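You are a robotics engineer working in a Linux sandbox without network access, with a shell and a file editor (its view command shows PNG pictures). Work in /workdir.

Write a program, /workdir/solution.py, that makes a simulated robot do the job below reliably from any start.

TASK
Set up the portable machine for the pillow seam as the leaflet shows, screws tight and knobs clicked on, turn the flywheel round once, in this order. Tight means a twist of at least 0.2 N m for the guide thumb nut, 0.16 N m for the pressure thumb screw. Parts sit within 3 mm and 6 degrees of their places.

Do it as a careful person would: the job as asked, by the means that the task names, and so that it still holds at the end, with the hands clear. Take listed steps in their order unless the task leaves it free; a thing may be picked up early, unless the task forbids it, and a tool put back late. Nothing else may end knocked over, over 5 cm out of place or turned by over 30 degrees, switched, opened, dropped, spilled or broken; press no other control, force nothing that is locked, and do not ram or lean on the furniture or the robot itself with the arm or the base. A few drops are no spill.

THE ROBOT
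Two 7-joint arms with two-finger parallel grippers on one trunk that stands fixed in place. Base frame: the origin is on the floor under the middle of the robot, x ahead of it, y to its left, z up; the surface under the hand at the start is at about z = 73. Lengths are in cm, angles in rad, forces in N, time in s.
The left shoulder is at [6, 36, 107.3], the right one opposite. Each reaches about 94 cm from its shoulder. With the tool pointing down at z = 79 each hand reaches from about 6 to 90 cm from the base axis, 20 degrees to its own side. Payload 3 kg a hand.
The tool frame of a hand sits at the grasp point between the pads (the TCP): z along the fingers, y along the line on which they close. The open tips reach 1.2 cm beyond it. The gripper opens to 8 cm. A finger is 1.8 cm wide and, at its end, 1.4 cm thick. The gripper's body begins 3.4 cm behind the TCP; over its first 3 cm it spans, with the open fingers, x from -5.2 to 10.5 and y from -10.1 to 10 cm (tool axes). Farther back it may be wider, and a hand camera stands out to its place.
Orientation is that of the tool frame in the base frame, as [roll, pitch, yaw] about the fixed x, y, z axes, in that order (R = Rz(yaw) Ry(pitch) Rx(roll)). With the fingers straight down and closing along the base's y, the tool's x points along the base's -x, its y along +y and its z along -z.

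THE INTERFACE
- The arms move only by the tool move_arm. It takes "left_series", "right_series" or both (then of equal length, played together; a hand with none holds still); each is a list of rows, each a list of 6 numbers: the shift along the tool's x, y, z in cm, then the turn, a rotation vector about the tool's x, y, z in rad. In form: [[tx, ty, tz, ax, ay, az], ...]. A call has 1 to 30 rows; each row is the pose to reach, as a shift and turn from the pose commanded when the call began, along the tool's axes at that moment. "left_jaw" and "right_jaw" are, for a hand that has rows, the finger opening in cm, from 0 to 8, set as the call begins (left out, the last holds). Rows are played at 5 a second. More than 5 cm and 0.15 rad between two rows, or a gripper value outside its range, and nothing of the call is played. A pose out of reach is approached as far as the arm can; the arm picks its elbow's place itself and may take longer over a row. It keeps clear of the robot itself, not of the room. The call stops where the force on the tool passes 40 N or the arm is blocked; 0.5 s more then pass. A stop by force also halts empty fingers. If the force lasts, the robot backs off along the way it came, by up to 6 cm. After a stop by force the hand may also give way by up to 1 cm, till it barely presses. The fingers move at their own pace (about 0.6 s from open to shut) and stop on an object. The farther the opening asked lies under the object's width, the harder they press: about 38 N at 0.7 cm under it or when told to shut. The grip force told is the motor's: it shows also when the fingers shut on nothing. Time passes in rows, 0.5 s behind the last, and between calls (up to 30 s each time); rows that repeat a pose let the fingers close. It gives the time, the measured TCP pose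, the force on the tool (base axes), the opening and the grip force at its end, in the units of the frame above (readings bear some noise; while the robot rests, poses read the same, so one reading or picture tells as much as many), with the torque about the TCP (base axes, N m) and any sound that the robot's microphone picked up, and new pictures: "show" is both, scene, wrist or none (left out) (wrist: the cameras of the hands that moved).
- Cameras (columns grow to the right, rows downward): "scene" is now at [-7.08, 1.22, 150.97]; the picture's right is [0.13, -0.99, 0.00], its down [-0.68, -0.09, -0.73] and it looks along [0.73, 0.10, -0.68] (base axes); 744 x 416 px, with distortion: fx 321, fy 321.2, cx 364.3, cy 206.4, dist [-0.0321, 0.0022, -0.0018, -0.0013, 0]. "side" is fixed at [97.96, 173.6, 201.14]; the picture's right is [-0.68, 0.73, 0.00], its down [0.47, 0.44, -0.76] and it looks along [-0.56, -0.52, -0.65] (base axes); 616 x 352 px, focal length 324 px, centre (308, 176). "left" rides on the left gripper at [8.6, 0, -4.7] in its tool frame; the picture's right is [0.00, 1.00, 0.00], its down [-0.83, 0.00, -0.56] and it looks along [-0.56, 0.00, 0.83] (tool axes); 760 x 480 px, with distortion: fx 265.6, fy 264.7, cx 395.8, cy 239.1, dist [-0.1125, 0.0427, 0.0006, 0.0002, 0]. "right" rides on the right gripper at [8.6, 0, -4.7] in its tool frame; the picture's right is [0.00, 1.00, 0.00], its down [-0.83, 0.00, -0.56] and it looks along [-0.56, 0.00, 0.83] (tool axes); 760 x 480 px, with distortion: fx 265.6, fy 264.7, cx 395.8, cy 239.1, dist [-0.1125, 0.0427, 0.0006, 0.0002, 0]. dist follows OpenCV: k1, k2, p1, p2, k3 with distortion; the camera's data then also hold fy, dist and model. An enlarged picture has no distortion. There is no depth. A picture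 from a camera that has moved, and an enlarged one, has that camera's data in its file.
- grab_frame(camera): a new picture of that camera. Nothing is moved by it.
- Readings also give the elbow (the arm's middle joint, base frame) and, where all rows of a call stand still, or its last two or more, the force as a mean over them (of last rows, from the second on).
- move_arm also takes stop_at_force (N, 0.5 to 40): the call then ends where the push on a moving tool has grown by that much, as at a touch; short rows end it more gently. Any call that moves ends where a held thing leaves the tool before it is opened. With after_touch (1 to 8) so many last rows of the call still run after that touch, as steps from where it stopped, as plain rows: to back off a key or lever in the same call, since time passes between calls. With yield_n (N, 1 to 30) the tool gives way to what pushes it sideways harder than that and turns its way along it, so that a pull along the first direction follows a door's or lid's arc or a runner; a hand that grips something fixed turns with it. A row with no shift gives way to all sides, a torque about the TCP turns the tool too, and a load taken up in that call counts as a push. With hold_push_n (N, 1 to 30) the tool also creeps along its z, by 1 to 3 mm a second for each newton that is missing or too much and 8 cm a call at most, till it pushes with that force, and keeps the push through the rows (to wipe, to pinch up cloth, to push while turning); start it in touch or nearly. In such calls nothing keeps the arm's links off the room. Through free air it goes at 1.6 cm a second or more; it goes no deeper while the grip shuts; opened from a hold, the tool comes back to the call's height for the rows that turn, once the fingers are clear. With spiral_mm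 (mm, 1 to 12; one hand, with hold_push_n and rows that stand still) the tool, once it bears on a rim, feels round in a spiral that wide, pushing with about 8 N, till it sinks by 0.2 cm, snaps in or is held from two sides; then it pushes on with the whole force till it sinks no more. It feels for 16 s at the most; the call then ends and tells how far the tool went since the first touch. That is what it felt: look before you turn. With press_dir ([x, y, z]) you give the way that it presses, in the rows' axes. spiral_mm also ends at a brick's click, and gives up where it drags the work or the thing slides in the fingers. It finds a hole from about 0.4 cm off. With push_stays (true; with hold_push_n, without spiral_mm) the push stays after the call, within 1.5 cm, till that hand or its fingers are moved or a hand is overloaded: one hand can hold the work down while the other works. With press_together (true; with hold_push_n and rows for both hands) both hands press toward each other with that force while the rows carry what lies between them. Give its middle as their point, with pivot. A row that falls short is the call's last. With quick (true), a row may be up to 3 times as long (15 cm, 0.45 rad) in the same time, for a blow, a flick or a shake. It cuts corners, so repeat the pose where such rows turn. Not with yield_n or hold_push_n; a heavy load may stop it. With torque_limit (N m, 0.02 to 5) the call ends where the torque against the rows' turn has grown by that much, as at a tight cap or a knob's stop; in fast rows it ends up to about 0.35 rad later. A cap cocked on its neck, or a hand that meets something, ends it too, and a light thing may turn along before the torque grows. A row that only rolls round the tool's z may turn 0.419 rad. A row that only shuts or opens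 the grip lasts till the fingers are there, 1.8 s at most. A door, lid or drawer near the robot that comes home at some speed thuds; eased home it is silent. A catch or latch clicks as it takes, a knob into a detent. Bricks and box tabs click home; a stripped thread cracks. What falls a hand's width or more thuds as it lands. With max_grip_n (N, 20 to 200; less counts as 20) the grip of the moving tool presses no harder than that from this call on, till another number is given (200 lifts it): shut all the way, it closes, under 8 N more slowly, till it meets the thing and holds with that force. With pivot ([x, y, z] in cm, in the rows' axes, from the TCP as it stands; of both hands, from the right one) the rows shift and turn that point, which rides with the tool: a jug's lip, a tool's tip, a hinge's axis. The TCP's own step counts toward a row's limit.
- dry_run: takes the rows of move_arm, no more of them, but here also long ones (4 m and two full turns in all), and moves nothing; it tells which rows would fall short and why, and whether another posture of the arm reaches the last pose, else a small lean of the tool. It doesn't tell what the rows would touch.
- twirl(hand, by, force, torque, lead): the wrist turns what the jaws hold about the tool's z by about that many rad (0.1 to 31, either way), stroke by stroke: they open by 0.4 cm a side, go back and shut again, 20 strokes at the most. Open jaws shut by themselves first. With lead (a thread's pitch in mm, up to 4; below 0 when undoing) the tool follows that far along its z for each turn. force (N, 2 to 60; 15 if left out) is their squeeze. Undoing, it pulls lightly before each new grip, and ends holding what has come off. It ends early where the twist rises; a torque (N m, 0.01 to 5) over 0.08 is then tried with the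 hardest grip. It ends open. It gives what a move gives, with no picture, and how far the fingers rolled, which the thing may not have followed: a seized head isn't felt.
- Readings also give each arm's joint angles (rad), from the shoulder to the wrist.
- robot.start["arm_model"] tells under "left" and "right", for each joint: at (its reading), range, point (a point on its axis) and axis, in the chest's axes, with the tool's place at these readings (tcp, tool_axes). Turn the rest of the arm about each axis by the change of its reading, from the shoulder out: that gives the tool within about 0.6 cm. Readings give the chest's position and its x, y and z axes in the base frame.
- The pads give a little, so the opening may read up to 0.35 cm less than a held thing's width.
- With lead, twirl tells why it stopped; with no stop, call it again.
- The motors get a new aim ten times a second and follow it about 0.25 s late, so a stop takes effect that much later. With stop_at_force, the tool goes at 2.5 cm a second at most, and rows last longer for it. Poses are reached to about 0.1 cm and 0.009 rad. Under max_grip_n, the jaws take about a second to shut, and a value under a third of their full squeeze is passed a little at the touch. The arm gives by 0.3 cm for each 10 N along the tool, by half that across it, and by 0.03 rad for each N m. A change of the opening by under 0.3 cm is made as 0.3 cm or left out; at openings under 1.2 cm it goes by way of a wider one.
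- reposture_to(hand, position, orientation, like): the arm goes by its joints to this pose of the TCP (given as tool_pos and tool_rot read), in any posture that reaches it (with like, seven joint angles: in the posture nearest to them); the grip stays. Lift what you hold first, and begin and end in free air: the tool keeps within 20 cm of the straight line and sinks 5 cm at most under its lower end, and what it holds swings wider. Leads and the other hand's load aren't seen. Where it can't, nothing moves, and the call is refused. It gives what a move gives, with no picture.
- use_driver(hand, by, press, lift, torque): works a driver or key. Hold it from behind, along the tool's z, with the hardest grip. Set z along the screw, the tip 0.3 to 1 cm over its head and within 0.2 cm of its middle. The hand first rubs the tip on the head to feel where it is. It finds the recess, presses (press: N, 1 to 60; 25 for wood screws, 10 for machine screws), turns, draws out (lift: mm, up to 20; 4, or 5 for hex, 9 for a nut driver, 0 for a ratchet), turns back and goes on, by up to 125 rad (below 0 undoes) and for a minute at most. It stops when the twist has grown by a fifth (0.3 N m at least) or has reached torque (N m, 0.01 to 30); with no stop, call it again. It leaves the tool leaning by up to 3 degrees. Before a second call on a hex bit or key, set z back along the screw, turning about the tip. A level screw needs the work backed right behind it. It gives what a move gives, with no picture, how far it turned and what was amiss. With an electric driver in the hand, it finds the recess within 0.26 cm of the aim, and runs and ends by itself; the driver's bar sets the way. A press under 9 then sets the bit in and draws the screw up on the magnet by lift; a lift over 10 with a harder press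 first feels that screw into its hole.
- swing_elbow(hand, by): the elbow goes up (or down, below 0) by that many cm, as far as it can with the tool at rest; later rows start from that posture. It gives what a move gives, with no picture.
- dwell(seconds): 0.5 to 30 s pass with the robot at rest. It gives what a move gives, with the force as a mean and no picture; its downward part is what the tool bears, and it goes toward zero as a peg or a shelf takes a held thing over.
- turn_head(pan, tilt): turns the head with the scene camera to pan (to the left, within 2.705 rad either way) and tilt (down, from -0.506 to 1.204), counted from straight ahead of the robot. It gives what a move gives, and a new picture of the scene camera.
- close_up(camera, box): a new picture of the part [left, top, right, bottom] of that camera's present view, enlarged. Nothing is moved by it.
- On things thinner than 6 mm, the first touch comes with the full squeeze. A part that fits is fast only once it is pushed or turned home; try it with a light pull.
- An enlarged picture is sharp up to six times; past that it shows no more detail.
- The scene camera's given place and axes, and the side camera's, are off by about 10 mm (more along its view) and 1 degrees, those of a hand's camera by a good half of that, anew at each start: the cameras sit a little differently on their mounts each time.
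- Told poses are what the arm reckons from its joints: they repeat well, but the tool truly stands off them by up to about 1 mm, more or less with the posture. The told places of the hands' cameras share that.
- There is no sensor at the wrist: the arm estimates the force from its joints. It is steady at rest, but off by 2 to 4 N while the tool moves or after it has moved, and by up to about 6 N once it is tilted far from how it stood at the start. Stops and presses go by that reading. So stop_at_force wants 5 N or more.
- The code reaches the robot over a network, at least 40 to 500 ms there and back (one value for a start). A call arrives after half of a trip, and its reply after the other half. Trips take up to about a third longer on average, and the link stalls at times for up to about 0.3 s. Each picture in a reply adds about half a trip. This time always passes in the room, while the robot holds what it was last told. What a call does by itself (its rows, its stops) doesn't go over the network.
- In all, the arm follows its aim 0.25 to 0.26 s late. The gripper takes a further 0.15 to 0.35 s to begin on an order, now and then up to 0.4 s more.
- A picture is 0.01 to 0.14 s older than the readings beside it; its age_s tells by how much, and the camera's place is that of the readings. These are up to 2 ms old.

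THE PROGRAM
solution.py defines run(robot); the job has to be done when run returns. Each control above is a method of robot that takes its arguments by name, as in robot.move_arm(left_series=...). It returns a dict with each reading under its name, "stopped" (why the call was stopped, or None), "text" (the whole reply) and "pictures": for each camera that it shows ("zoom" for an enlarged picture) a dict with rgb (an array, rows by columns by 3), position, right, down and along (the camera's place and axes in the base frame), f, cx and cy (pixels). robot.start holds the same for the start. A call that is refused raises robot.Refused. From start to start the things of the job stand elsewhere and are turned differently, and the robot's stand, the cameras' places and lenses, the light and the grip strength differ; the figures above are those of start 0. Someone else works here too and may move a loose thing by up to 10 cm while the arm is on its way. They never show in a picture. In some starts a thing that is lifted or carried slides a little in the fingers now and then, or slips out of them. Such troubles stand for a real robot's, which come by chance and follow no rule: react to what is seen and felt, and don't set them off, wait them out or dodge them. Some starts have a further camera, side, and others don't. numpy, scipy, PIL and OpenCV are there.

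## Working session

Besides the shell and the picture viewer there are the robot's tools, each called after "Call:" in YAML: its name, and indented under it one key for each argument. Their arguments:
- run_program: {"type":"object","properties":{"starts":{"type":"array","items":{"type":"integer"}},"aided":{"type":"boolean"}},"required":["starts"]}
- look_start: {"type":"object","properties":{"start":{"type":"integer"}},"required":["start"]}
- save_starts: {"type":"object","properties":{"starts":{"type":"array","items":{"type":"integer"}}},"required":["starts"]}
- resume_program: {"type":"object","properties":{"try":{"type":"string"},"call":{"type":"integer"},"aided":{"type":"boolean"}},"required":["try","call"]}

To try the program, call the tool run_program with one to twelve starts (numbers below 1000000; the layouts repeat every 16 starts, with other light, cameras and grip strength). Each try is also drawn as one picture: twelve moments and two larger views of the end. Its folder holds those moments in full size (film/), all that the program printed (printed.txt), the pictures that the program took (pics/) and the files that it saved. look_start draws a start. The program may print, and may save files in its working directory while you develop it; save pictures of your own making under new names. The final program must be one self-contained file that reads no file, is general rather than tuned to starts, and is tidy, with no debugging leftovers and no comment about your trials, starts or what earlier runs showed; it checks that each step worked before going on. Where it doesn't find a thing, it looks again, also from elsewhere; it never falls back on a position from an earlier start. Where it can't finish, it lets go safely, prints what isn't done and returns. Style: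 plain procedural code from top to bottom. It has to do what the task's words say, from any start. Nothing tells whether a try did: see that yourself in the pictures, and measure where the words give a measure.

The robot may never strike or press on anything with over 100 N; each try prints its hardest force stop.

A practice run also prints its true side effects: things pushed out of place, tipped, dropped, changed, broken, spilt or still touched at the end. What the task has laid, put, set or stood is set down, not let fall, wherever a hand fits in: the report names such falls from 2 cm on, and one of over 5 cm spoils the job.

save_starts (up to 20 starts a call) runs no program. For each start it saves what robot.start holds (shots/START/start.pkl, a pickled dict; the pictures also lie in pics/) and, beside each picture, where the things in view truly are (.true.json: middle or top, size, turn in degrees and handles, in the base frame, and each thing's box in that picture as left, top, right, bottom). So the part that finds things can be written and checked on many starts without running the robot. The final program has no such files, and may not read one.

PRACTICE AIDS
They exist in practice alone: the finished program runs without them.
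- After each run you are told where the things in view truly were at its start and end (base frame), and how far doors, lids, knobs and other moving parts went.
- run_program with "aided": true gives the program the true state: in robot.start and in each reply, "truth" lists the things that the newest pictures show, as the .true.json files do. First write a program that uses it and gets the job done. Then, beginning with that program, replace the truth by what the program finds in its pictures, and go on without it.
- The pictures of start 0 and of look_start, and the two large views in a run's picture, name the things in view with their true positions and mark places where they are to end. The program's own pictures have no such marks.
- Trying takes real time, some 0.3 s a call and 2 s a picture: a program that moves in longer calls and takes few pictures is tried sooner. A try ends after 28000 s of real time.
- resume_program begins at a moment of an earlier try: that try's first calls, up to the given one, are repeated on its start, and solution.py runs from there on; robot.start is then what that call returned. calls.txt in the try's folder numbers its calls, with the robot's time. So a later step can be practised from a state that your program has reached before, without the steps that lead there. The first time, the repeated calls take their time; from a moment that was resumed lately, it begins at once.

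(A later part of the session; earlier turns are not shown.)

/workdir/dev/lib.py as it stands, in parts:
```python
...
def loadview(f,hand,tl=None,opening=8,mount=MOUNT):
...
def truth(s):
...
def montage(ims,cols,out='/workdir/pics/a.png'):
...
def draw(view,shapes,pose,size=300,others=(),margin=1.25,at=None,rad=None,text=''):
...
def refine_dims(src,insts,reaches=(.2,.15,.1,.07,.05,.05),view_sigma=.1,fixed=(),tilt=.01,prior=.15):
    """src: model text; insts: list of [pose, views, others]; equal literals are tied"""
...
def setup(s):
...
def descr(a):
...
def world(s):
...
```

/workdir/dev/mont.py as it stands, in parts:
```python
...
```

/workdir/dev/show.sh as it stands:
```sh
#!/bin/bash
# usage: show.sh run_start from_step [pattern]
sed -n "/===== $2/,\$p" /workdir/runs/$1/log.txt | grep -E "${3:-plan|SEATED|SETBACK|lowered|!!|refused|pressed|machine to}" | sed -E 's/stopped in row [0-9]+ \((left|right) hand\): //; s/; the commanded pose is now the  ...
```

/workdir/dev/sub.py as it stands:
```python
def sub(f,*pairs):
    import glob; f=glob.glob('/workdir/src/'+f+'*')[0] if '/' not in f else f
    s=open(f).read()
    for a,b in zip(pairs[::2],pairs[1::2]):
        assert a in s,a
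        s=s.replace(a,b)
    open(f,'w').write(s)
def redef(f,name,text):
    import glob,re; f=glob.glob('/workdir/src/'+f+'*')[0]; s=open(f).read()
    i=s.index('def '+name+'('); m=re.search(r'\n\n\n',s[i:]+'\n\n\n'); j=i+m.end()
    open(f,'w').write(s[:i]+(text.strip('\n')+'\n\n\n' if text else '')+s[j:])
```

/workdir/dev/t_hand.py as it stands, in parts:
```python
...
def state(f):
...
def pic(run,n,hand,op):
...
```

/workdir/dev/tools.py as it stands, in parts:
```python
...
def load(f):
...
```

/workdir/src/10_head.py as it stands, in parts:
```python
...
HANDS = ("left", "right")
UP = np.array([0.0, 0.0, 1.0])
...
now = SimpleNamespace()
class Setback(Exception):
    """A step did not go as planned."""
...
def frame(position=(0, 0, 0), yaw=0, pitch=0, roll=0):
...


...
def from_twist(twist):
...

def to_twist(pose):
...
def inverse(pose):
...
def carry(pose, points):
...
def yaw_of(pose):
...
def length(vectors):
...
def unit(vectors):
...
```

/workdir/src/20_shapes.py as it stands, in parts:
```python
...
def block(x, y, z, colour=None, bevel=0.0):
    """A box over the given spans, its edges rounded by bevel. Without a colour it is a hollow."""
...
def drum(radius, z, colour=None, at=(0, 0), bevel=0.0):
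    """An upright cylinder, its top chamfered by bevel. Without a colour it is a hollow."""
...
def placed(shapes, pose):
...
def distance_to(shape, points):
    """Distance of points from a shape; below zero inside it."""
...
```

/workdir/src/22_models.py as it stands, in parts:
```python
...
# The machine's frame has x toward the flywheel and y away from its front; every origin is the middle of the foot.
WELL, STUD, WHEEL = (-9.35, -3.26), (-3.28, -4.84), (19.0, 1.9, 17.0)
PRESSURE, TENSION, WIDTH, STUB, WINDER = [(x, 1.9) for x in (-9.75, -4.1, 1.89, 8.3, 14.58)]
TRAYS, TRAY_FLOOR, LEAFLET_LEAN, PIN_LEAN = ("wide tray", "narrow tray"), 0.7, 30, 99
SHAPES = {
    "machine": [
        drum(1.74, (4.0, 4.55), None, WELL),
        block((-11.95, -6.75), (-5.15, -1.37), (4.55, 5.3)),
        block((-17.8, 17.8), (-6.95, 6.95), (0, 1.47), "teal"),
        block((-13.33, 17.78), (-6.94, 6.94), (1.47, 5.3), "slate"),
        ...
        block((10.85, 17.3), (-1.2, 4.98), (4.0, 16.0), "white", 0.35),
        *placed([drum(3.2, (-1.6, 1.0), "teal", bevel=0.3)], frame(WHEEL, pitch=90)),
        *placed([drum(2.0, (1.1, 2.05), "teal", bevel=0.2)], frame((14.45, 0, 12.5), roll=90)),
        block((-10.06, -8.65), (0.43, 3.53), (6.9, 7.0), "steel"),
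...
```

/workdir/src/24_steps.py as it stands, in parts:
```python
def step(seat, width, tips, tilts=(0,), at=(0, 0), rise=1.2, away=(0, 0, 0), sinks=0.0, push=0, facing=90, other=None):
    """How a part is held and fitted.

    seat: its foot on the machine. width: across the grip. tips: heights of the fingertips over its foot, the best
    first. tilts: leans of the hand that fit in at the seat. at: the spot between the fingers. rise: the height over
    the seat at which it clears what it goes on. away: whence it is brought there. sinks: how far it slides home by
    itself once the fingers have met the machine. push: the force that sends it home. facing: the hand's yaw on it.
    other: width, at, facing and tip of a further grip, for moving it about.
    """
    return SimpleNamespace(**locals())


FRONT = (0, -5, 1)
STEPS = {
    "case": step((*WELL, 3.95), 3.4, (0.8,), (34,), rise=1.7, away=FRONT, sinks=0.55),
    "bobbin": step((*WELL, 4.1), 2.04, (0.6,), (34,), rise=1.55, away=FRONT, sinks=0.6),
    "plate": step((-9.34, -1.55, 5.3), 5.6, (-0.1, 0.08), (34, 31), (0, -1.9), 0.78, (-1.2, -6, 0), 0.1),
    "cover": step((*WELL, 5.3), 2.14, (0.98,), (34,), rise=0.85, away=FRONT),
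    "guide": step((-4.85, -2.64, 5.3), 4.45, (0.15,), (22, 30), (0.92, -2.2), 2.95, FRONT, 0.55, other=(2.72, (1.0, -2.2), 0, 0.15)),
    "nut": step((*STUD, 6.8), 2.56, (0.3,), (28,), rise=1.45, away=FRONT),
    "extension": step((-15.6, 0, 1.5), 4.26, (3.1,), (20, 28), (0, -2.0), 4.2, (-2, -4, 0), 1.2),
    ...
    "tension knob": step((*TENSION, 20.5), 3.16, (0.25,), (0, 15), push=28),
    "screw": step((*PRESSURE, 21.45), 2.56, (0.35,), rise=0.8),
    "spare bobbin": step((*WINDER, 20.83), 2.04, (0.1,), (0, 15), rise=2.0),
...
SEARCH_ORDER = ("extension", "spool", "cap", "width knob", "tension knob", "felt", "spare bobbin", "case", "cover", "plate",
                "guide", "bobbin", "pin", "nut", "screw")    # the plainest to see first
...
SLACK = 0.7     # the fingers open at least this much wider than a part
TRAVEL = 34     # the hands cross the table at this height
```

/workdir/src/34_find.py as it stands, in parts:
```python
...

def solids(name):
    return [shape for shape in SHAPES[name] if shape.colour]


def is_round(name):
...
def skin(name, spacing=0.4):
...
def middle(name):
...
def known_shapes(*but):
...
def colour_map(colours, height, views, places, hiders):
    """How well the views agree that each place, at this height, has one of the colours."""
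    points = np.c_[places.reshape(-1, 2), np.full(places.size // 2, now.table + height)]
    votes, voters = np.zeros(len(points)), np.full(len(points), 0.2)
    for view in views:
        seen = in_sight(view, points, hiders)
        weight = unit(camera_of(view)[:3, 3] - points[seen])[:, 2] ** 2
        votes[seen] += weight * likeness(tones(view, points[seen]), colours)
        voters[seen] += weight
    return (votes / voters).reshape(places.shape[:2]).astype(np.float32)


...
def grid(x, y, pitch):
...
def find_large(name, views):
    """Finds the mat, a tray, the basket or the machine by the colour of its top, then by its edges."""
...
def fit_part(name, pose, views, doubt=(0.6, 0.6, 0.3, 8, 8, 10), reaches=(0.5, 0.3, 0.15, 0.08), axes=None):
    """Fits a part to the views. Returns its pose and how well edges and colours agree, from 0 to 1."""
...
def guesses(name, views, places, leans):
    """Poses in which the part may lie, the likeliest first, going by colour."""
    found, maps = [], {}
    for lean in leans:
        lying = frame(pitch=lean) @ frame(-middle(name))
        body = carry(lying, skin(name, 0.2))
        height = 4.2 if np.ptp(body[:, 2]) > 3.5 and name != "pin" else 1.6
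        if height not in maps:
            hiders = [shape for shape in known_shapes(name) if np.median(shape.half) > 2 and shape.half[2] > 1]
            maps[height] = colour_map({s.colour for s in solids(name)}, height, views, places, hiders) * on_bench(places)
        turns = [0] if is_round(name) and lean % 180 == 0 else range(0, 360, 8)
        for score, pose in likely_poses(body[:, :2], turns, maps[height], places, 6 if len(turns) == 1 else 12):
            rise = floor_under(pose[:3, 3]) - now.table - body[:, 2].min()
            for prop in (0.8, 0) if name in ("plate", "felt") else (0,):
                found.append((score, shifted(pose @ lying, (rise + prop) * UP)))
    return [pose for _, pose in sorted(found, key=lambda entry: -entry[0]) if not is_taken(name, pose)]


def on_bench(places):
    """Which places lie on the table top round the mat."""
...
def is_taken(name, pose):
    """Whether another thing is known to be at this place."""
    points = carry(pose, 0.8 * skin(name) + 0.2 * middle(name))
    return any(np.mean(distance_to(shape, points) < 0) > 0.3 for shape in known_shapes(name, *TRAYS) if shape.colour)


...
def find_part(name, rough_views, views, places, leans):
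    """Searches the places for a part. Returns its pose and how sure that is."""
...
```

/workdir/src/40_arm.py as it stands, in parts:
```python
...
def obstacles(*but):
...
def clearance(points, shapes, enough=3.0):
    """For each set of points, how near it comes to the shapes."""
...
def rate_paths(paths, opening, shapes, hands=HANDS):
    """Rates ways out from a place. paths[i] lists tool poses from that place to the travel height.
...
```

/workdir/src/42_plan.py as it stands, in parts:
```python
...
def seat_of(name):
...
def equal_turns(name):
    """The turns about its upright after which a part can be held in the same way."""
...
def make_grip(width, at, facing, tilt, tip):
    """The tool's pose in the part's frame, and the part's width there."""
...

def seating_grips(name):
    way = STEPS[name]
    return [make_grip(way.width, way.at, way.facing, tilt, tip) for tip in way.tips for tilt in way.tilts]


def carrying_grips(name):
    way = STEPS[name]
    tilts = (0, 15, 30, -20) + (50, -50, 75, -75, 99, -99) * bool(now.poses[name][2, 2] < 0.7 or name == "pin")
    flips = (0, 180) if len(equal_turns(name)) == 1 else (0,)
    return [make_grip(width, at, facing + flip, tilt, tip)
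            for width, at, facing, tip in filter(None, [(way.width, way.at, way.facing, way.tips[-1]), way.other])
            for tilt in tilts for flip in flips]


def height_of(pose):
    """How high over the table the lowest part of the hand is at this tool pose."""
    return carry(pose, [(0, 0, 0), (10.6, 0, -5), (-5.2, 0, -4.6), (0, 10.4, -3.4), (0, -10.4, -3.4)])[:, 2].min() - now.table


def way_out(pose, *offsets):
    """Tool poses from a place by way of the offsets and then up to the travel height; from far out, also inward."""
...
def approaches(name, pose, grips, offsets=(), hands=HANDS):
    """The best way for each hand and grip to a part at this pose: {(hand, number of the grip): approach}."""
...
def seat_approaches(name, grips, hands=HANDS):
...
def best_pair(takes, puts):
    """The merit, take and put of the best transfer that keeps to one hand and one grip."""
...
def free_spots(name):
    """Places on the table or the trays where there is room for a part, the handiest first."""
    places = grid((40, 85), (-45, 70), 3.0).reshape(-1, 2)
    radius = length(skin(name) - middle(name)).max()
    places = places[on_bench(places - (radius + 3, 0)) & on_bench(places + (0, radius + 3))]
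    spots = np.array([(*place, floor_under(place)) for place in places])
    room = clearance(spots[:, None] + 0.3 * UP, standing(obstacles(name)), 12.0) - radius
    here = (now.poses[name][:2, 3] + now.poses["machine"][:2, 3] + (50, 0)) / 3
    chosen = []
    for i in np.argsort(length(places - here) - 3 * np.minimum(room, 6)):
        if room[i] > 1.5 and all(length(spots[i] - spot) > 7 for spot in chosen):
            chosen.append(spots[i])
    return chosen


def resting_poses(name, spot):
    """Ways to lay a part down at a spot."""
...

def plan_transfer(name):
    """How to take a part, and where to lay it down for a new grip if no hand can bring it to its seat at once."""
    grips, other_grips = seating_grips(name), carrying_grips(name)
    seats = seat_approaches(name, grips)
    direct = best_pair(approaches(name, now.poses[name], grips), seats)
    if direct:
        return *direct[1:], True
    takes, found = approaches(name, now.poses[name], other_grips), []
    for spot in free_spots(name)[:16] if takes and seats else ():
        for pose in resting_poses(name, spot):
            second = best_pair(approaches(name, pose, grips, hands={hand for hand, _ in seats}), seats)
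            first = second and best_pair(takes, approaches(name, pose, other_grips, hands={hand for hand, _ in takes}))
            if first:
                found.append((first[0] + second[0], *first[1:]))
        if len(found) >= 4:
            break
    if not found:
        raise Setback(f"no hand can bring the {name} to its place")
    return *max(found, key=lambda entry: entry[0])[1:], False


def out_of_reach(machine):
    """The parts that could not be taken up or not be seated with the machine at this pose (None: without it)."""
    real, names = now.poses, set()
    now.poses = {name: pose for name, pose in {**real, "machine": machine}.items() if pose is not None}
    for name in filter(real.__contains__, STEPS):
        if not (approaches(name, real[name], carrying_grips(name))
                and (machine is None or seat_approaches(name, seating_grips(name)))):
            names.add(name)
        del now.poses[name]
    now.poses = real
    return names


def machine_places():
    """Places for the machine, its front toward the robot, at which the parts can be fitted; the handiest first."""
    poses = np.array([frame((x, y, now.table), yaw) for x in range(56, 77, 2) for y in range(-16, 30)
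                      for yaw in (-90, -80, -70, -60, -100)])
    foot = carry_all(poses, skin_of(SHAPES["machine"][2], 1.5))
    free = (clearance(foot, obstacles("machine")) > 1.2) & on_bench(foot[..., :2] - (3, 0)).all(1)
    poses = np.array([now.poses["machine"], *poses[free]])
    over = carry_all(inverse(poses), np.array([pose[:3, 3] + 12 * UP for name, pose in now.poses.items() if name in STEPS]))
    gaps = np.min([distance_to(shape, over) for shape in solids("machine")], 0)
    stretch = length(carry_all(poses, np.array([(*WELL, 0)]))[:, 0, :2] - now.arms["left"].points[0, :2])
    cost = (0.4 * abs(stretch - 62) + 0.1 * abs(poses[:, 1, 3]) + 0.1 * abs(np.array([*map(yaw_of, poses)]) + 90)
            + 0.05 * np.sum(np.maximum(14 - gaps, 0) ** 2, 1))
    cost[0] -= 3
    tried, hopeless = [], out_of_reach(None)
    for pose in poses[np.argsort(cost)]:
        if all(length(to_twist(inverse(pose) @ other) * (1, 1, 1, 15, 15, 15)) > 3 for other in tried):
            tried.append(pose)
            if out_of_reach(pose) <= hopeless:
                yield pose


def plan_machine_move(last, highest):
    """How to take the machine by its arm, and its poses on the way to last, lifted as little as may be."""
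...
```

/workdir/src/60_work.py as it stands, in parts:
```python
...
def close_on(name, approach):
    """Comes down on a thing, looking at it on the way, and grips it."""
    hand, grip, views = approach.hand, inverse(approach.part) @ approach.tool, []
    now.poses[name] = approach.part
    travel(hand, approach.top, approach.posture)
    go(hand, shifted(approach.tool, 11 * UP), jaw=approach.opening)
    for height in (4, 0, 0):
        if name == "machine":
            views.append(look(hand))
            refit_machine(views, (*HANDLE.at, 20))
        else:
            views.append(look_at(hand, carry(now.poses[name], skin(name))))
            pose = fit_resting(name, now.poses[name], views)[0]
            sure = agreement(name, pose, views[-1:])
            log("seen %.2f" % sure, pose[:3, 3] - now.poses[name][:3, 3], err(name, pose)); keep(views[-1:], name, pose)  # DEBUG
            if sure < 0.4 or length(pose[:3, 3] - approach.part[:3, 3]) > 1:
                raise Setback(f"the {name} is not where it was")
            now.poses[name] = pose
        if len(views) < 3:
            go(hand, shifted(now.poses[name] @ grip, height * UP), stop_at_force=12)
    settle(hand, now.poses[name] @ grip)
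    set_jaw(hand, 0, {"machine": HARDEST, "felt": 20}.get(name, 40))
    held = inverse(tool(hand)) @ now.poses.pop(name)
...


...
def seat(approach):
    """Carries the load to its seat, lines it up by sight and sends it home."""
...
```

```bash
cd /workdir; dev/show.sh 028_start8 flywheel . | head -30; ls runs/028_start8/pics | tail -16; grep -h SEATED runs/027_*/log.txt runs/028_*/log.txt runs/027_*/printed.txt 2>/dev/null | sed -E 's/  +/ /g' | cut -c1-150 | sort -k4,4 | head -50
```

```text
[385 788s] ===== flywheel
[389 804s] machine 0.50 [0.39 -0.02 0.14 0.02 -0.01 0.26] ERR [0.05 -0.55 0.13] yaw 0.5
[391 807s] machine 0.52 [-0.01 0.01 -0.01 0.03 -0.01 0.42] ERR [0.06 -0.53 0.12] yaw 0.9
[393 810s] machine 0.52 [0.01 0.01 -0.01 0.04 -0.01 0.26] ERR [0.07 -0.55 0.11] yaw 1.1
[395 815s] wheel 6.18 [-4.1, -0.2, 1.4] [-0.06, -0.04, 0.02]
[396 819s] turned 6.18 [-1.2, 3.6, -8.0] [-0.31, -0.1, -0.48]
[400 828s] wheel 6.15 [1.0, 2.7, 3.4] [0.0, -0.04, -0.31]
[401 833s] turned 6.15 [-1.5, 3.5, -8.9] [-0.44, -0.05, -0.07]
[405 842s] wheel 6.09 [6.7, 5.0, 3.3] [0.06, -0.28, -0.25]
[406 847s] turned 6.09 [-2.8, 3.9, -6.2] [-0.1, 0.04, -0.21]
[410 856s] wheel 6.09 [5.1, 3.2, 2.7] [-0.01, -0.08, -0.23]
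[411 860s] turned 6.09 [-2.1, 4.4, -8.3] [-0.06, 0.07, -0.4]
427_zoom.json
427_zoom.png
432_zoom.json
432_zoom.png
434_zoom.json
434_zoom.png
436_zoom.json
436_zoom.png
440_right.json
440_right.png
445_right.json
445_right.png
451_right.json
451_right.png
456_right.json
456_right.png
[385 788s] SEATED cap 0.38 [ 0.19 -0.05 0.17 0.7 -1.09 30. ] true [ 0.3 0. -1.21] yaw -40 tilt 0
[117 163s] SEATED extension 0.73 [-0.07 -0.14 0.11 0.08 0.35 0.22] true [-0.1 0. -0.09] yaw 0 tilt 0
[120 171s] SEATED extension 0.71 [ 0.04 0.07 -0.04 0.22 0.22 0.14] true [-0.1 0. -0.09] yaw 0 tilt 0
[124 177s] SEATED extension 0.93 [ 0.02 0.07 0.01 -0. 0.04 -0.44] true [-0.1 0.1 -0.09] yaw 0 tilt 0
[326 691s] SEATED felt 0.99 [ -0.12 -0. -1.1 3.91 -1.83 -44.98] true [ 0. 0. -1.19] yaw -1 tilt 0
[292 630s] SEATED pin 0.10 [ 0.03 -0.01 -0.1 -1.91 0.91 -0. ] true [ 13.2 -13.2 -23.15] yaw 223 tilt 99
[210 473s] SEATED screw 0.64 [ 0.19 -0.07 -0.75 0.46 -0.15 -15. ] true [-0.15 -0.1 -0.9 ] yaw 31 tilt 0
[242 527s] SEATED spare bobbin 0.92 [ 0.02 0.1 -0.19 1.53 -0.49 -45. ] true [ 0.02 0. -0. ] yaw 207 tilt 0
[354 742s] SEATED spool 0.89 [-0.13 -0.02 -1.06 0.89 -0.06 30. ] true [ 0. 0. -1.17] yaw 163 tilt 0
[154 223s] SEATED tension knob 0.87 [ 0.13 0.02 0.1 1.09 0.17 -15. ] true [ 0. -0.1 -0. ] yaw 75 tilt 0
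[155 226s] SEATED tension knob 0.85 [-0.05 -0.02 0.19 0.77 0.16 30. ] true [ 0. -0. -0.] yaw 129 tilt 0
[161 227s] SEATED tension knob 0.78 [ 0.01 -0.08 0.27 0.65 0.3 30. ] true [ 0. -0. -0.] yaw -77 tilt 0
[164 282s] SEATED tension knob 0.87 [ 0.11 -0.05 0.18 0.49 0.27 -15. ] true [ 0. 0. -0.] yaw -11 tilt 0
[187 278s] SEATED tension knob 0.84 [ -0.14 -0.02 0.12 1.04 0.06 -15. ] true [-0.05 0. -0. ] yaw 74 tilt 0
[191 294s] SEATED tension knob 0.77 [-0.37 -0. 0.1 0.89 0.19 30. ] true [-0.05 0. -0. ] yaw 131 tilt 0
[122 168s] SEATED width knob 0.80 [ 0.01 -0. 0.11 0.39 0.05 30. ] true [ 0.01 0. -0. ] yaw 269 tilt 0
[124 175s] SEATED width knob 0.85 [ 0.01 -0. 0.1 0.47 0.16 30. ] true [ 0.01 -0.1 -0. ] yaw 217 tilt 0
[127 174s] SEATED width knob 0.87 [ 0.02 -0.03 0.17 0.47 0.23 30. ] true [ 0.01 -0. -0. ] yaw 223 tilt 0
[127 210s] SEATED width knob 0.87 [ 0.01 -0. 0.11 0.63 0.57 45. ] true [ 0.01 0. -0. ] yaw 23 tilt 0
[151 216s] SEATED width knob 0.81 [-0.04 0.08 -0.02 0.47 -0.01 30. ] true [ 0.09 0. -0. ] yaw 269 tilt 0
[156 235s] SEATED width knob 0.81 [-0.02 0.07 -0.04 0.55 0.28 30. ] true [ 0.09 0. -0. ] yaw 218 tilt 0
[160 238s] SEATED width knob 0.77 [ 0.02 0.07 -0.02 1.08 0.31 30. ] true [ 0.09 -0. -0. ] yaw 223 tilt 0
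```

```bash
cd /workdir && python3 dev/mont.py /tmp/m.png 3 0.6 1 runs/028_start8/k389*.jpg runs/028_start8/pics/{434_zoom,436_zoom,440_right,445_right,456_right}.png; cat dev/t_hand.py
```

```text
exec(open('dev/lib.py').read())
def state(f):
    vars(now).update(pickle.load(open(f,'rb')))
def pic(run,n,hand,op):
    f=glob.glob(f'{run}/pics/{n:03d}_*.png')[0]
    return loadview(f,hand,None,op,now.first[hand].mount)
def over(v,name,pose):
    p,a=outline(v,edges_of(SHAPES[name]),pose); k=in_sight(v,p,placed(SHAPES[name],pose)+known_shapes(name)); im=v.image.copy()
    for q in np.round(project(v,p[k])).astype(int): im[q[1]-1:q[1]+2,q[0]-1:q[0]+2]=(255,0,255); im[q[1],q[0]]=(255,255,0)
    return im[::-1,::-1]
```

View /tmp/m.png

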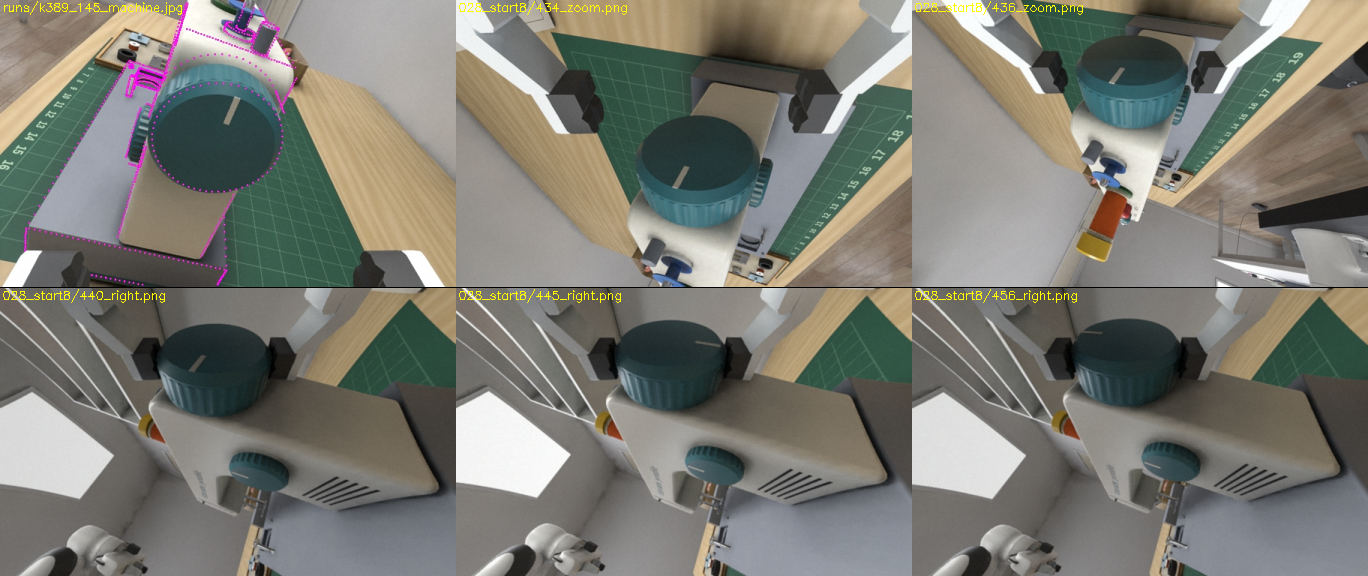

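```bash
cd /workdir && cat > /tmp/w.py <<'E'
exec(open('dev/t_hand.py').read())
R='runs/028_start8'; state(R+'/state_flywheel.pkl')
V=[pic(R,n,'right',8 if n<440 else 6.2) for n in (432,434,436,440,445,451,456)]
src='''[block((-13.33, 17.78), (-6.94, 6.94), (1.47, 5.3), "slate"),block((-12.05, 17.3), (-1.2, 4.98), (15.4, 20.5), "white", 0.35),block((10.85, 17.3), (-1.2, 4.98), (4.0, 16.0), "white", 0.35),
drum(0.25, (20.83, 22.45), "steel", WINDER, 0.1),drum(0.43, (20.5, 21.8), "slate", (16.24, 2.9), 0.03),
*placed([drum(3.15, (17.95, 20.45), "teal", bevel=0.31)], frame((0,1.91,16.81), pitch=90)),*placed([drum(2.01, (1.11, 2.05), "teal", bevel=0.21)], frame((14.45, 0, 12.5), roll=90))]'''
I=[[now.poses['machine'],V[:5],[]]]
t,off,q=refine_dims(src,I,reaches=(.4,.3,.2,.15,.1,.1),fixed=('13.33','17.78','6.94','1.47','5.3','12.05','1.2','4.98','15.4','20.5','10.85','4.0','16.0','0.25','20.83','22.45','0.1','0.43','21.8','16.24','2.9','0.03','0.35'))
print(t,off,q,to_twist(inverse(now.poses['machine'])@I[0][0]))
montage([draw(v,eval(t),I[0][0],380,at=carry(I[0][0],(19,1.9,16.8)),rad=8) for v in V[:4]],4,'/tmp/m.png')
E
python3 /tmp/w.py
```

```text
[block((-13.33, 17.78), (-6.94, 6.94), (1.47, 5.3), "slate"),block((-12.05, 17.16), (-1.2, 4.98), (15.4, 20.5), "white", 0.35),block((10.85, 17.16), (-1.2, 4.98), (4.0, 16.0), "white", 0.35),
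drum(0.25, (20.83, 22.45), "steel", WINDER, 0.1),drum(0.43, (20.5, 21.8), "slate", (16.24, 2.9), 0.03),
*placed([drum(3.15, (17.97, 20.26), "teal", bevel=0.46)], frame((0,1.90,16.81), pitch=90)),*placed([drum(1.89, (1.23, 2.06), "teal", bevel=0.24)], frame((14.53, 0, 12.65), roll=90))] [[-0.049  0.004  0.013]
 [-0.073  0.02   0.051]
 [-0.069  0.056  0.026]
 [ 0.062 -0.015 -0.037]
 [ 0.129 -0.064 -0.052]] 0.5156903 [ 0.172  0.012  0.019  0.003 -0.     0.004]
```

View /tmp/m.png

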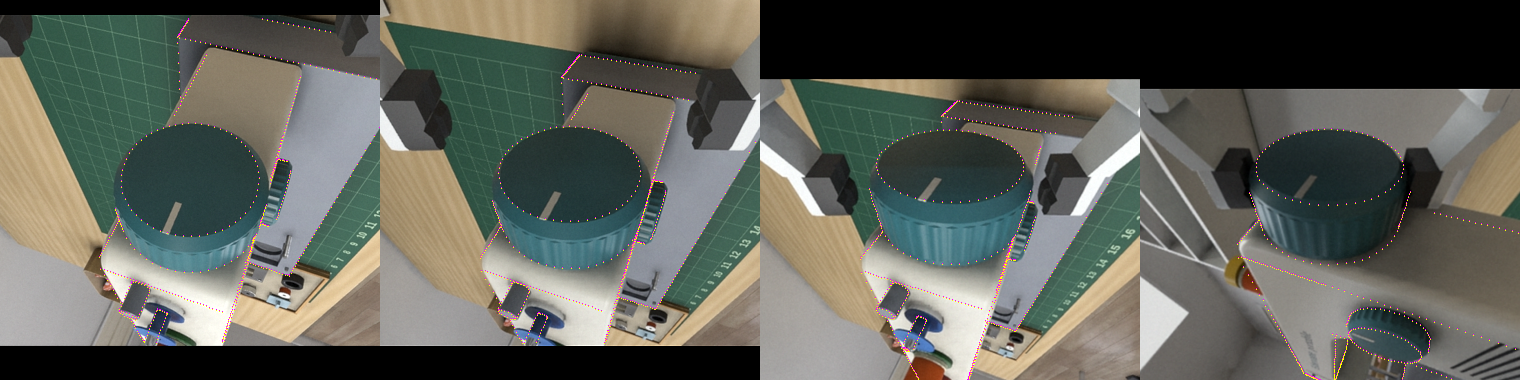

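```bash
cd /workdir && cat > /tmp/e.py <<'E'
exec(open('dev/sub.py').read())
sub('22','(19.0, 1.9, 17.0)','(19.25, 1.9, 16.8)','drum(3.2, (-1.6, 1.0), "teal", bevel=0.3)','drum(3.15, (-1.2, 1.15), "teal", bevel=0.46)',
    'drum(2.0, (1.1, 2.05), "teal", bevel=0.2)], frame((14.45, 0, 12.5)','drum(1.9, (1.2, 2.05), "teal", bevel=0.24)], frame((14.55, 0, 12.6)','(-9.75, -4.1','(-9.85, -4.1')
sub('24','''rise=0.8),''','''rise=0.8, runs=0.9),''','rise=1.45, away=FRONT),','rise=1.45, away=FRONT, runs=0.5),','facing=90, other=None)','runs=0.0, facing=90, other=None)',
'''push: the force that sends it home. facing: the hand's yaw on it.
    other: width, at, facing and tip of a further grip, for moving it about.''','''push: the force that sends it home. runs: how far it then runs down
    its thread. facing: the hand's yaw on it. other: width, at, facing and tip of a further grip.''')
redef('42','seating_grips','''
def seating_grips(name):
    way = STEPS[name]
    grips = [make_grip(way.width, way.at, way.facing, tilt, tip) for tip in way.tips for tilt in way.tilts]
    if name == "pin":
        grips.append(make_grip(*way.other[:3], 30, way.other[3]))
    return grips
''')
redef('42','carrying_grips','''
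def carrying_grips(name):
    """Grips for moving a part about. If none of the usual ones gets at it, also odd ones, high enough for a tray's rim."""
    way = STEPS[name]
    holds = list(filter(None, [(way.width, way.at, way.facing, way.tips[-1]), way.other]))
    tilts = (0, 15, 30, -20) + (50, -50, 75, -75, 99, -99) * bool(now.poses[name][2, 2] < 0.7 or name == "pin")
    flips = (0, 180) if len(equal_turns(name)) == 1 else (0,)
    for more_tilts, least_tip in (((), 0), ((22, -30, 40), 0), ((22, -30, 40), 0.68)):
        grips = [make_grip(width, at, facing + flip, tilt, max(tip, least_tip))
                 for width, at, facing, tip in holds for tilt in tilts + more_tilts for flip in flips]
        if approaches(name, now.poses[name], grips):
            break
    return grips
''')
redef('42','plan_transfer','''
def plan_move(name, worth=lambda pose: 1.0):
    """The take and put that lay a part down at a free spot. worth rates its pose there, or gives None for a useless one."""
    grips = carrying_grips(name)
    takes, found = approaches(name, now.poses[name], grips), []
    for spot in free_spots(name)[:16] if takes else ():
        for pose in resting_poses(name, spot):
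            merit = worth(pose)
            pair = merit and best_pair(takes, approaches(name, pose, grips, hands={hand for hand, _ in takes}))
            if pair:
                found.append((pair[0] + merit, *pair[1:]))
        if len(found) >= 4:
            break
    if not found:
        raise Setback(f"no hand can bring the {name} to its place")
    return max(found, key=lambda entry: entry[0])[1:]


def plan_transfer(name):
    """The take and put that bring a part to its seat, or else to a spot for a new grip; and whether it is the seat."""
    grips = seating_grips(name)
    seats = seat_approaches(name, grips)

    def direct(pose):
        return best_pair(approaches(name, pose, grips, hands={hand for hand, _ in seats}), seats) or (None,)

    merit, *pair = direct(now.poses[name])
    return (*pair, True) if pair else (*plan_move(name, lambda pose: direct(pose)[0]), False)
''')
redef('42','out_of_reach','''
def out_of_reach(machine, names):
    """Those of the parts that could not be brought to their seats with the machine at this pose."""
    real, now.poses = now.poses, {**now.poses, "machine": machine}
    failed = []
    for name in filter(real.__contains__, STEPS):
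        try:
            if name in names:
                plan_transfer(name)
        except Setback:
            failed.append(name)
        now.poses[name] = seat_of(name)
    now.poses = real
    return failed


def seats_in_reach(machine):
    real, now.poses = now.poses, {**now.poses, "machine": machine}
    reached = all(seat_approaches(name, seating_grips(name)) for name in STEPS) and plan_flywheel()
    now.poses = real
    return reached


def plan_flywheel():
    """The hand for the flywheel, its way in and its posture, and the tool's poses on the machine before and after a stroke."""
    hub, out = frame(WHEEL, pitch=-90), 8 * now.poses["machine"][:3, 0]
    rolls = [[hub @ frame(yaw=first - part * STROKE) for part in (1, 0.5, 0)] for first in range(0, 360, 20)]
    paths = np.array([[*tools[:2], *way_out(tools[2], out)] for tools in now.poses["machine"] @ rolls])
    for hand, number, _, posture, _ in sorted(rate_paths(paths, 8, obstacles()), key=lambda way: -way[2]):
        return hand, paths[number, -1], posture, rolls[number][2]
''')
sub('42','''    tried, hopeless = [], out_of_reach(None)
''','''    tried = []
''','''            if out_of_reach(pose) <= hopeless:
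''','''            if seats_in_reach(pose):
''','at which the parts can be fitted;','at which all seats are in reach;',
' and the tool\'s poses on the machine before and after a stroke.',' and the tool\'s pose on the machine as a stroke begins.')
open('src/42_plan.py','a').write('''def choose_machine_place():
    """A place for the machine, and the parts that have to be fetched from behind it beforehand."""
    best = None
    for count, place in zip(range(60), machine_places()):
        if np.allclose(place, now.poses["machine"]) or plan_machine_move(place, 4.5 + count):
            if best is None or len(out_of_reach(place, best[1])) < len(best[1]):
                best = min(filter(None, [best, (place, out_of_reach(place, STEPS))]), key=lambda entry: len(entry[1]))
            if all(approaches(name, now.poses[name], carrying_grips(name)) for name in best[1]):
                break
    if best is None:
        raise Setback("there is no room to turn the machine")
    return best
''')
sub('24','TRAVEL = 34 ','STROKE = 95     # the flywheel is turned by this much with one grip\nTRAVEL = 34 ')
E
tail -c 50 src/42_plan.py | od -c | tail -3; python3 /tmp/e.py
cat > dev/t_plan.py <<'E'
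exec(open('dev/lib.py').read())
log=print
for s in map(int,sys.argv[1:]):
    world(s); t=time.time()
    try: last,first=choose_machine_place()
    except Setback: print('start',s,'NO PLACE'); continue
    print('start',s,'mat',now.poses['mat'][:2,3],last[:2,3],'%.0f'%yaw_of(last),'%.0fs'%(time.time()-t),[(n,now.poses[n][:2,3].tolist(),len(approaches(n,now.poses[n],carrying_grips(n)))) for n in first],flush=True)
E
(python3 dev/t_plan.py 0 1 2 3 4 5 6 7 > /tmp/a.txt 2>&1 & python3 dev/t_plan.py 8 9 10 11 12 13 14 15 > /tmp/b.txt 2>&1; wait); cat /tmp/a.txt /tmp/b.txt | grep -v '^$'
```

```text
0000040                   r   e   t   u   r   n       N   o   n   e  \n
0000060  \n  \n
0000062
start 0 mat [67.5 27.5] [72. 18.] -80 21s []
start 1 mat [72.5  7.5] [62. -2.] -100 25s []
start 2 mat [62.5 12.5] [66.  3.] -90 15s []
start 3 mat [62.5 27.5] [70. 18.] -90 12s []
start 4 mat [67.5 22.5] [68. 14.] -90 15s [('screw', [80.9, -8.7], 3)]
start 5 mat [72.5 17.5] [73.2  8.2] -88 17s []
start 6 mat [72.5 12.5] [66.  4.] -90 18s []
start 7 mat [62.5 22.5] [70. 14.] -90 16s []
start 8 mat [72.5 12.5] [62.  3.] -100 19s []
start 9 mat [77.5 17.5] [68.  9.] -90 24s [('width knob', [90.7, -18.8], 1)]
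start 10 mat [62.5 12.5] [64.  4.] -90 16s [('guide', [81.6, 20.0], 7), ('extension', [64.2, 39.0], 4)]
start 11 mat [67.5 17.5] [67.6  7. ] -86 13s []
start 12 mat [67.5 27.5] [68. 18.] -100 18s []
start 13 mat [57.5  7.5] [64. -1.] -90 18s []
start 14 mat [62.5 27.5] [66. 18.] -90 16s []
start 15 mat [67.5 22.5] [74. 14.] -90 14s []
```

```bash
cd /workdir && cat > /tmp/w.py <<'E'
exec(open('dev/lib.py').read())
for s,n,m in ((9,'width knob',(68,9,-90)),(10,'guide',(64,4,-90)),(10,'extension',(64,4,-90))):
    world(s); now.poses['machine']=frame((*m[:2],73),m[2])
    for k in STEPS:
        if k==n: break
        now.poses[k]=seat_of(k)
    G=carrying_grips(n); T=approaches(n,now.poses[n],G); print(s,n,len(G),[descr(a) for a in T.values()]); print('  seats',[descr(a) for a in seat_approaches(n,seating_grips(n)).values()]); print(np.array(free_spots(n)[:16])[:,:2].tolist())
    print([sum(bool(best_pair(T,approaches(n,p,G))) for p in resting_poses(n,sp)) for sp in free_spots(n)[:16]])
world(8); now.poses['machine']=frame((66,4,73),-90); print([n for n in STEPS if not seat_approaches(n,seating_grips(n))],plan_flywheel() is None)
E
python3 /tmp/w.py
```

```text
9 width knob 7 []
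  seats ['l(70,7) y-30 t0 m7.4', 'l(70,7) y-30 t15 m6.4', 'r(70,7) y30 t0 m6.4', 'r(70,7) y30 t15 m6.4']
[[82.0, -3.0], [82.0, 6.0], [82.0, -12.0], [67.0, -15.0], [82.0, 15.0], [70.0, -24.0], [82.0, 24.0], [79.0, -30.0], [70.0, -45.0], [70.0, 36.0], [61.0, -45.0], [79.0, -45.0], [79.0, 36.0], [64.0, 42.0], [70.0, 57.0], [61.0, 57.0]]
[0, 0, 0, 0, 0, 0, 0, 0, 0, 0, 0, 0, 0, 0, 0, 0]
10 guide 28 []
  seats ['l(59,8) y0 t22 m4.1', 'l(59,8) y0 t30 m3.6', 'r(59,8) y0 t22 m4.2', 'r(59,8) y0 t30 m4.3']
[[82.0, 9.0], [82.0, 18.0], [49.0, 9.0], [49.0, 0.0], [82.0, 27.0], [82.0, 36.0], [55.0, 54.0]]
[0, 0, 0, 0, 0, 0, 0]
10 extension 4 ['l(62,39) y-0 t0 m8.2', 'l(62,39) y0 t15 m7.9', 'l(62,39) y0 t30 m6.2', 'l(62,39) y0 t-20 m6.6']
  seats ['r(62,20) y0 t28 m3.2']
[[82.0, 15.0], [82.0, 6.0], [55.0, 54.0]]
[2, 0, 8]
[] False
```

```bash
cd /workdir && cat > /tmp/e.py <<'E'
exec(open('dev/sub.py').read())
redef('42','seats_in_reach','')
redef('42','out_of_reach','''
def rehearse(machine):
    """Plans the job with the machine at this pose. Returns its merit and the parts that it would shut in."""
    real, now.poses = now.poses, {**now.poses, "machine": machine}
    merit, shut_in = 0, []
    for name in filter(real.__contains__, STEPS):
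        try:
            take, put, seated = plan_transfer(name)
            merit += min(take.merit - 5, 0) + (min(put.merit - 4, 0) if seated else -2)
        except Setback:
            if approaches(name, real[name], carrying_grips(name)) or not seat_approaches(name, seating_grips(name)):
                merit -= 100
            else:
                shut_in.append(name)
        now.poses[name] = seat_of(name)
    merit -= 100 * (not plan_flywheel())
    now.poses = real
    return merit - sum(6 if approaches(name, real[name], carrying_grips(name)) else 100 for name in shut_in), shut_in
''')
redef('42','choose_machine_place','''
def choose_machine_place():
    """A place for the machine, and the parts that have to be fetched from behind it beforehand."""
    rated = []
    for count, place in zip(range(40), machine_places()):
        if np.allclose(place, now.poses["machine"]) or plan_machine_move(place, 4.5 + count):
            rated.append((*rehearse(place), place))
            log("place", place[:2, 3], "%.0f %.1f" % (yaw_of(place), rated[-1][0]), rated[-1][1])  # DEBUG
        if sum(merit > -100 for merit, _, _ in rated) >= 5:
            break
    if not rated:
        raise Setback("there is no room to turn the machine")
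    _, shut_in, place = max(rated, key=lambda entry: entry[0])
    return place, shut_in


def plan_fetch(name, machine):
    """The take and put that bring a part to where it can be reached once the machine stands at this pose."""
    hull = placed(solids("machine"), machine)

    def worth(pose):
        real, now.poses = now.poses, {**now.poses, "machine": machine, name: pose}
        free = clearance(carry(pose, skin(name))[None], hull, 6.0)[0] > 5
        merits = [take.merit for take in approaches(name, pose, carrying_grips(name)).values()] if free else []
        now.poses = real
        return max(merits, default=None)

    return plan_move(name, worth)
''')
sub('42','''            if seats_in_reach(pose):
                yield pose''','''            yield pose''',', at which all seats are in reach;',';',
'free_spots(name)[:16]','free_spots(name)','(radius + 3, 0)) & on_bench(places + (0, radius + 3))','(radius + 1.5, 0)) & on_bench(places + (0, radius + 1.5))',
'- 3 * np.minimum(room, 6)):','- 3 * np.minimum(room, 6) + 2 * np.maximum(places[:, 0] - 65, 0)):')
E
python3 /tmp/e.py
cat > dev/t_plan.py <<'E'
exec(open('dev/lib.py').read())
L=[]; log=lambda *a: L.append(a[2].split()[1])
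for s in map(int,sys.argv[1:]):
    world(s); t=time.time(); L.clear()
    try: last,first=choose_machine_place()
    except Setback: print('start',s,'NO PLACE'); continue
    print('start',s,'mat',now.poses['mat'][:2,3],last[:2,3],'%.0f'%yaw_of(last),'%.0fs'%(time.time()-t),' '.join(L),end=' ')
    for n in first:
        try: a,b=plan_fetch(n,last); now.poses[n]=b.part; print('| fetch',n,descr(a),descr(b),end=' ')
        except Setback: print('| FETCH FAIL',n,now.poses[n][:2,3],end=' ')
    if not np.allclose(last,now.poses['machine']):
        r=plan_machine_move(last,40); print('lift %.0f'%(r[1][0,2,3]-73) if r else 'MOVE FAIL',end=' ')
    now.poses['machine']=last
    for n in STEPS:
        try:
            for k in range(3):
                a,b,seated=plan_transfer(n)
                if min(a.merit,b.merit)<1.5: print('|',n,descr(a),descr(b),end=' ')
                if seated: break
                now.poses[n]=b.part; print('+',end='')
        except Setback as e: print('| FAIL',n,now.poses[n][:2,3],len(seat_approaches(n,seating_grips(n))),len(approaches(n,now.poses[n],carrying_grips(n))),end=' ')
        now.poses[n]=seat_of(n)
    print(flush=True)
E
nohup python3 dev/t_plan.py $(seq 0 2 48) > /tmp/a.txt 2>&1 &
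nohup python3 dev/t_plan.py $(seq 1 2 48) > /tmp/b.txt 2>&1 &
sleep 2; echo started
```

```text
started
```

```bash
cd /workdir && cat runs/02[5-8]_*/log.txt runs/02[5-8]_*/printed.txt 2>/dev/null | grep -B1 -E "gripped" | grep seen | sed -E 's/.*ERR//; s/  +/ /g' | tr '\n' ';' | cut -c1-2500; echo; cat runs/02[5-8]_*/log.txt runs/02[5-8]_*/printed.txt 2>/dev/null | grep -E "table" | cut -c1-40; cat /tmp/a.txt /tmp/b.txt
```

```text
 [ 0.08 0.13 -0.03] tilt 0/0; [-0.16 0.06 0.19] tilt 0/0; [-0.07 0.05 0.17] tilt 0/0; [-0.1 0.06 0.02] tilt 0/0; [0.06 0.1 0.14] tilt 0/0; [-0.1 0.02 0.05] tilt 0/0; [0.02 0.05 0.2 ] tilt 0/0; [-0.06 0.11 0.08] tilt 0/0; [-0.02 0.03 0.02] tilt 0/0; [-0.05 -0.01 0.15] tilt 0/0; [-0.04 -0.05 0.17] tilt 0/0; [-0.04 0.07 0.25] tilt 0/0; [-0.03 0.02 0.11] tilt 0/0; [-0.14 0.06 0.13] tilt 0/0; [-0.08 0.07 0.14] tilt 0/0; [0. 0.18 0.04] tilt 0/0; [-0.13 -0.1 0.12] tilt 0/0; [0.12 0.06 0.09] tilt 0/0; [-0.05 0.08 -0.02] tilt 0/0; [-0.02 -0.01 0.15] tilt 0/0; [-0.02 -0.02 0.18] tilt 0/0; [-0.01 0.04 0.22] tilt 0/0; [-0.11 0.03 0.1 ] tilt 0/0; [ 0.03 -0.1 0.13] tilt 0/0; [0.08 0.01 0.12] tilt 98/99; [ 0.05 -0.03 0.13] tilt 0/0; [ 0.05 -0.04 0.08] tilt 0/0; [ 0.05 -0.01 0.16] tilt 0/0;

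[72 49s] table 73.12810883840973 [array(
[72 70s] table 73.08799026756355 [array(
[72 48s] table 73.01641084785577 [array(
[72 52s] table 73.06771313609576 [array(
[72 48s] table 73.12642506687841 [array(
[72 70s] table 73.05039634760107 [array(
[72 50s] table 72.99735252770901 [array(
[72 53s] table 73.0746521761582 [array([
start 0 mat [67.5 27.5] [76. 18.] -100 195s -111.9 -13.4 -111.8 -12.8 -210.6 -112.1 -112.0 -111.9 -110.1 -17.1 -111.5 -112.3 -11.7 -110.1 -16.6 lift 3 +++++
start 2 mat [62.5 12.5] [70.  4.] -90 66s -12.5 -12.0 -11.8 -12.4 -110.6 -13.5 lift 3 ++++
start 1 mat [72.5  7.5] [62. -2.] -100 124s -17.0 -116.5 -17.8 -21.0 -119.3 -122.1 -25.0 -21.7 lift 2 +++++
start 3 mat [62.5 27.5] [72. 18.] -100 49s -11.8 -11.4 -10.8 -11.7 -10.0 lift 4 +++
```

```bash
cd /workdir && cat > /tmp/e.py <<'E'
exec(open('dev/sub.py').read())
redef('34','floor_under','''
def floor_under(places):
    """The height of the table, of a tray's floor or of the machine's bed at each place."""
    floor = np.full(places.shape[:-1], now.table)
    for name, number in (*product(TRAYS, [0]), ("machine", 2), ("machine", 3)):
        if name in now.poses:
            shape = placed(SHAPES[name], now.poses[name])[number]
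            inside = distance_to(shape, np.insert(places[..., :2], 2, shape.pose[2, 3], -1)) < 0
            floor = np.where(inside, shape.pose[2, 3] + shape.half[2], floor)
    return floor
''')
redef('34','fit_resting','''
def levelled(name, pose):
    """The nearest pose in which a part can rest on a level floor, and by what angle it differs."""
    up, side = pose[2, :3], np.radians(PIN_LEAN if name == "pin" else 90)
    stable = [UP, -UP, np.sin(side) * unit(up * (1, 1, 0)) + np.cos(side) * UP] if is_round(name) else [*np.eye(3), *-np.eye(3)]
    nearest = max(stable, key=up.dot)
    angle = np.arccos(min(up @ nearest, 1))
    turn = from_twist(np.r_[middle(name), angle * unit(np.cross(nearest, up))])
    return pose @ turn @ frame(-middle(name)), np.degrees(angle)


def fit_resting(name, pose, views):
    """Fits a part that lies about. It is taken to lie level unless it clearly leans."""
    free = fit_part(name, pose, views)
    level, angle = levelled(name, free[0])
    if angle > 20:
        return free
    level = fit_part(name, level, views, FLAT)
    return level if level[1] > free[1] - 0.08 or angle < 4.5 else free
''')
sub('34','''def solids(name):''','''FLAT = (0.6, 0.6, 0.2, 0.01, 0.01, 10)     # the doubt about a part whose lean is known


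def solids(name):''',
'> 0.3 for shape in known_shapes(name, *TRAYS) if shape.colour)','''> 0.05 for shape in obstacles(name, "leaflet", *TRAYS)
               if np.median(shape.half) > 0.5)''',
'''np.full(places.size // 2, now.table + height)]''','''np.broadcast_to(now.table + height, places.shape[:2]).ravel()]''',
'''            maps[height] = colour_map({s.colour for s in solids(name)}, height, views, places, hiders) * on_bench(places)''',
'''            heights = height + np.maximum(floor_under(places) - now.table - TRAY_FLOOR, 0)
            maps[height] = colour_map({s.colour for s in solids(name)}, heights, views, places, hiders) * on_bench(places)''')
E
python3 /tmp/e.py
cat >> dev/lib.py <<'E'
def survey_views(run):
    vars(now).update(pickle.load(open(run+'/state_machine.pkl','rb')))
    fs=[f for f in sorted(glob.glob(run+'/pics/*.png')) if '/000_' not in f][:50]
    st=[[loadview(f,HANDS[i>=5],None,8,now.first[HANDS[i>=5]].mount) for f in fs[5*i:5*i+5]] for i in range(10)]
    return [v[0] for v in st],sum([v[1:] for v in st],[])
E
cat > dev/t_parts.py <<'E'
exec(open('dev/lib.py').read())
L=pickle.load(open('dev/large.pkl','rb'))
for a in sys.argv[1:]:
    if '_' in a: s=int(a.split('start')[1]); wide,tiles=survey_views('runs/'+a); now.poses={n:p for n,p in now.poses.items() if n not in STEPS}
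    else: s=int(a); wide,tiles,_=setup(s); now.poses=dict(L[s])
    T=truth(s); print('start',s,end=': ')
    for n in SEARCH_ORDER:
        P,q=find_part(n,wide,tiles,grid((25,115),(-70,95),.3),(99,0) if n=='pin' else (0,))
        if P is None: print(n,'NONE',end='; '); continue
        now.poses[n]=P; e=carry(P,middle(n))-T[n]['centre']; tl=np.degrees(np.arccos(min(1,P[2,2])))
        if q<.65 or length(e)>.45 or abs(tl-T[n]['tilt'])>5: print(n,'q%.2f'%q,np.round(e,1),'tilt %.0f/%s'%(tl,T[n]['tilt']),end='; ')
    print(flush=True)
E
cat /tmp/a.txt /tmp/b.txt; cat > /tmp/w.py <<'E'
exec(open('dev/lib.py').read())
wide,tiles=survey_views('runs/028_start4'); now.poses={n:p for n,p in now.poses.items() if n not in STEPS and n!='leaflet'}
P,q=find_large('basket',wide); print(P[:3,3]-now.poses['mat'][:3,3],q)
montage([draw(v,SHAPES['basket'],P,300,margin=1.4) for v in wide[:5]],5,'/tmp/m.png')
E
python3 /tmp/w.py
```

```text
start 0 mat [67.5 27.5] [76. 18.] -100 195s -111.9 -13.4 -111.8 -12.8 -210.6 -112.1 -112.0 -111.9 -110.1 -17.1 -111.5 -112.3 -11.7 -110.1 -16.6 lift 3 +++++
start 2 mat [62.5 12.5] [70.  4.] -90 66s -12.5 -12.0 -11.8 -12.4 -110.6 -13.5 lift 3 ++++
start 4 mat [67.5 22.5] [66. 13.] -100 78s -15.1 -113.4 -15.1 -14.9 -18.0 -15.5 | fetch screw r(81,-9) y3 t15 m7.8 r(64,-39) y-1 t15 m7.9 lift 2 ++++
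start 1 mat [72.5  7.5] [62. -2.] -100 124s -17.0 -116.5 -17.8 -21.0 -119.3 -122.1 -25.0 -21.7 lift 2 +++++
start 3 mat [62.5 27.5] [72. 18.] -100 49s -11.8 -11.4 -10.8 -11.7 -10.0 lift 4 +++
[-31.656  17.913   0.023] 0.3701833732971608
```

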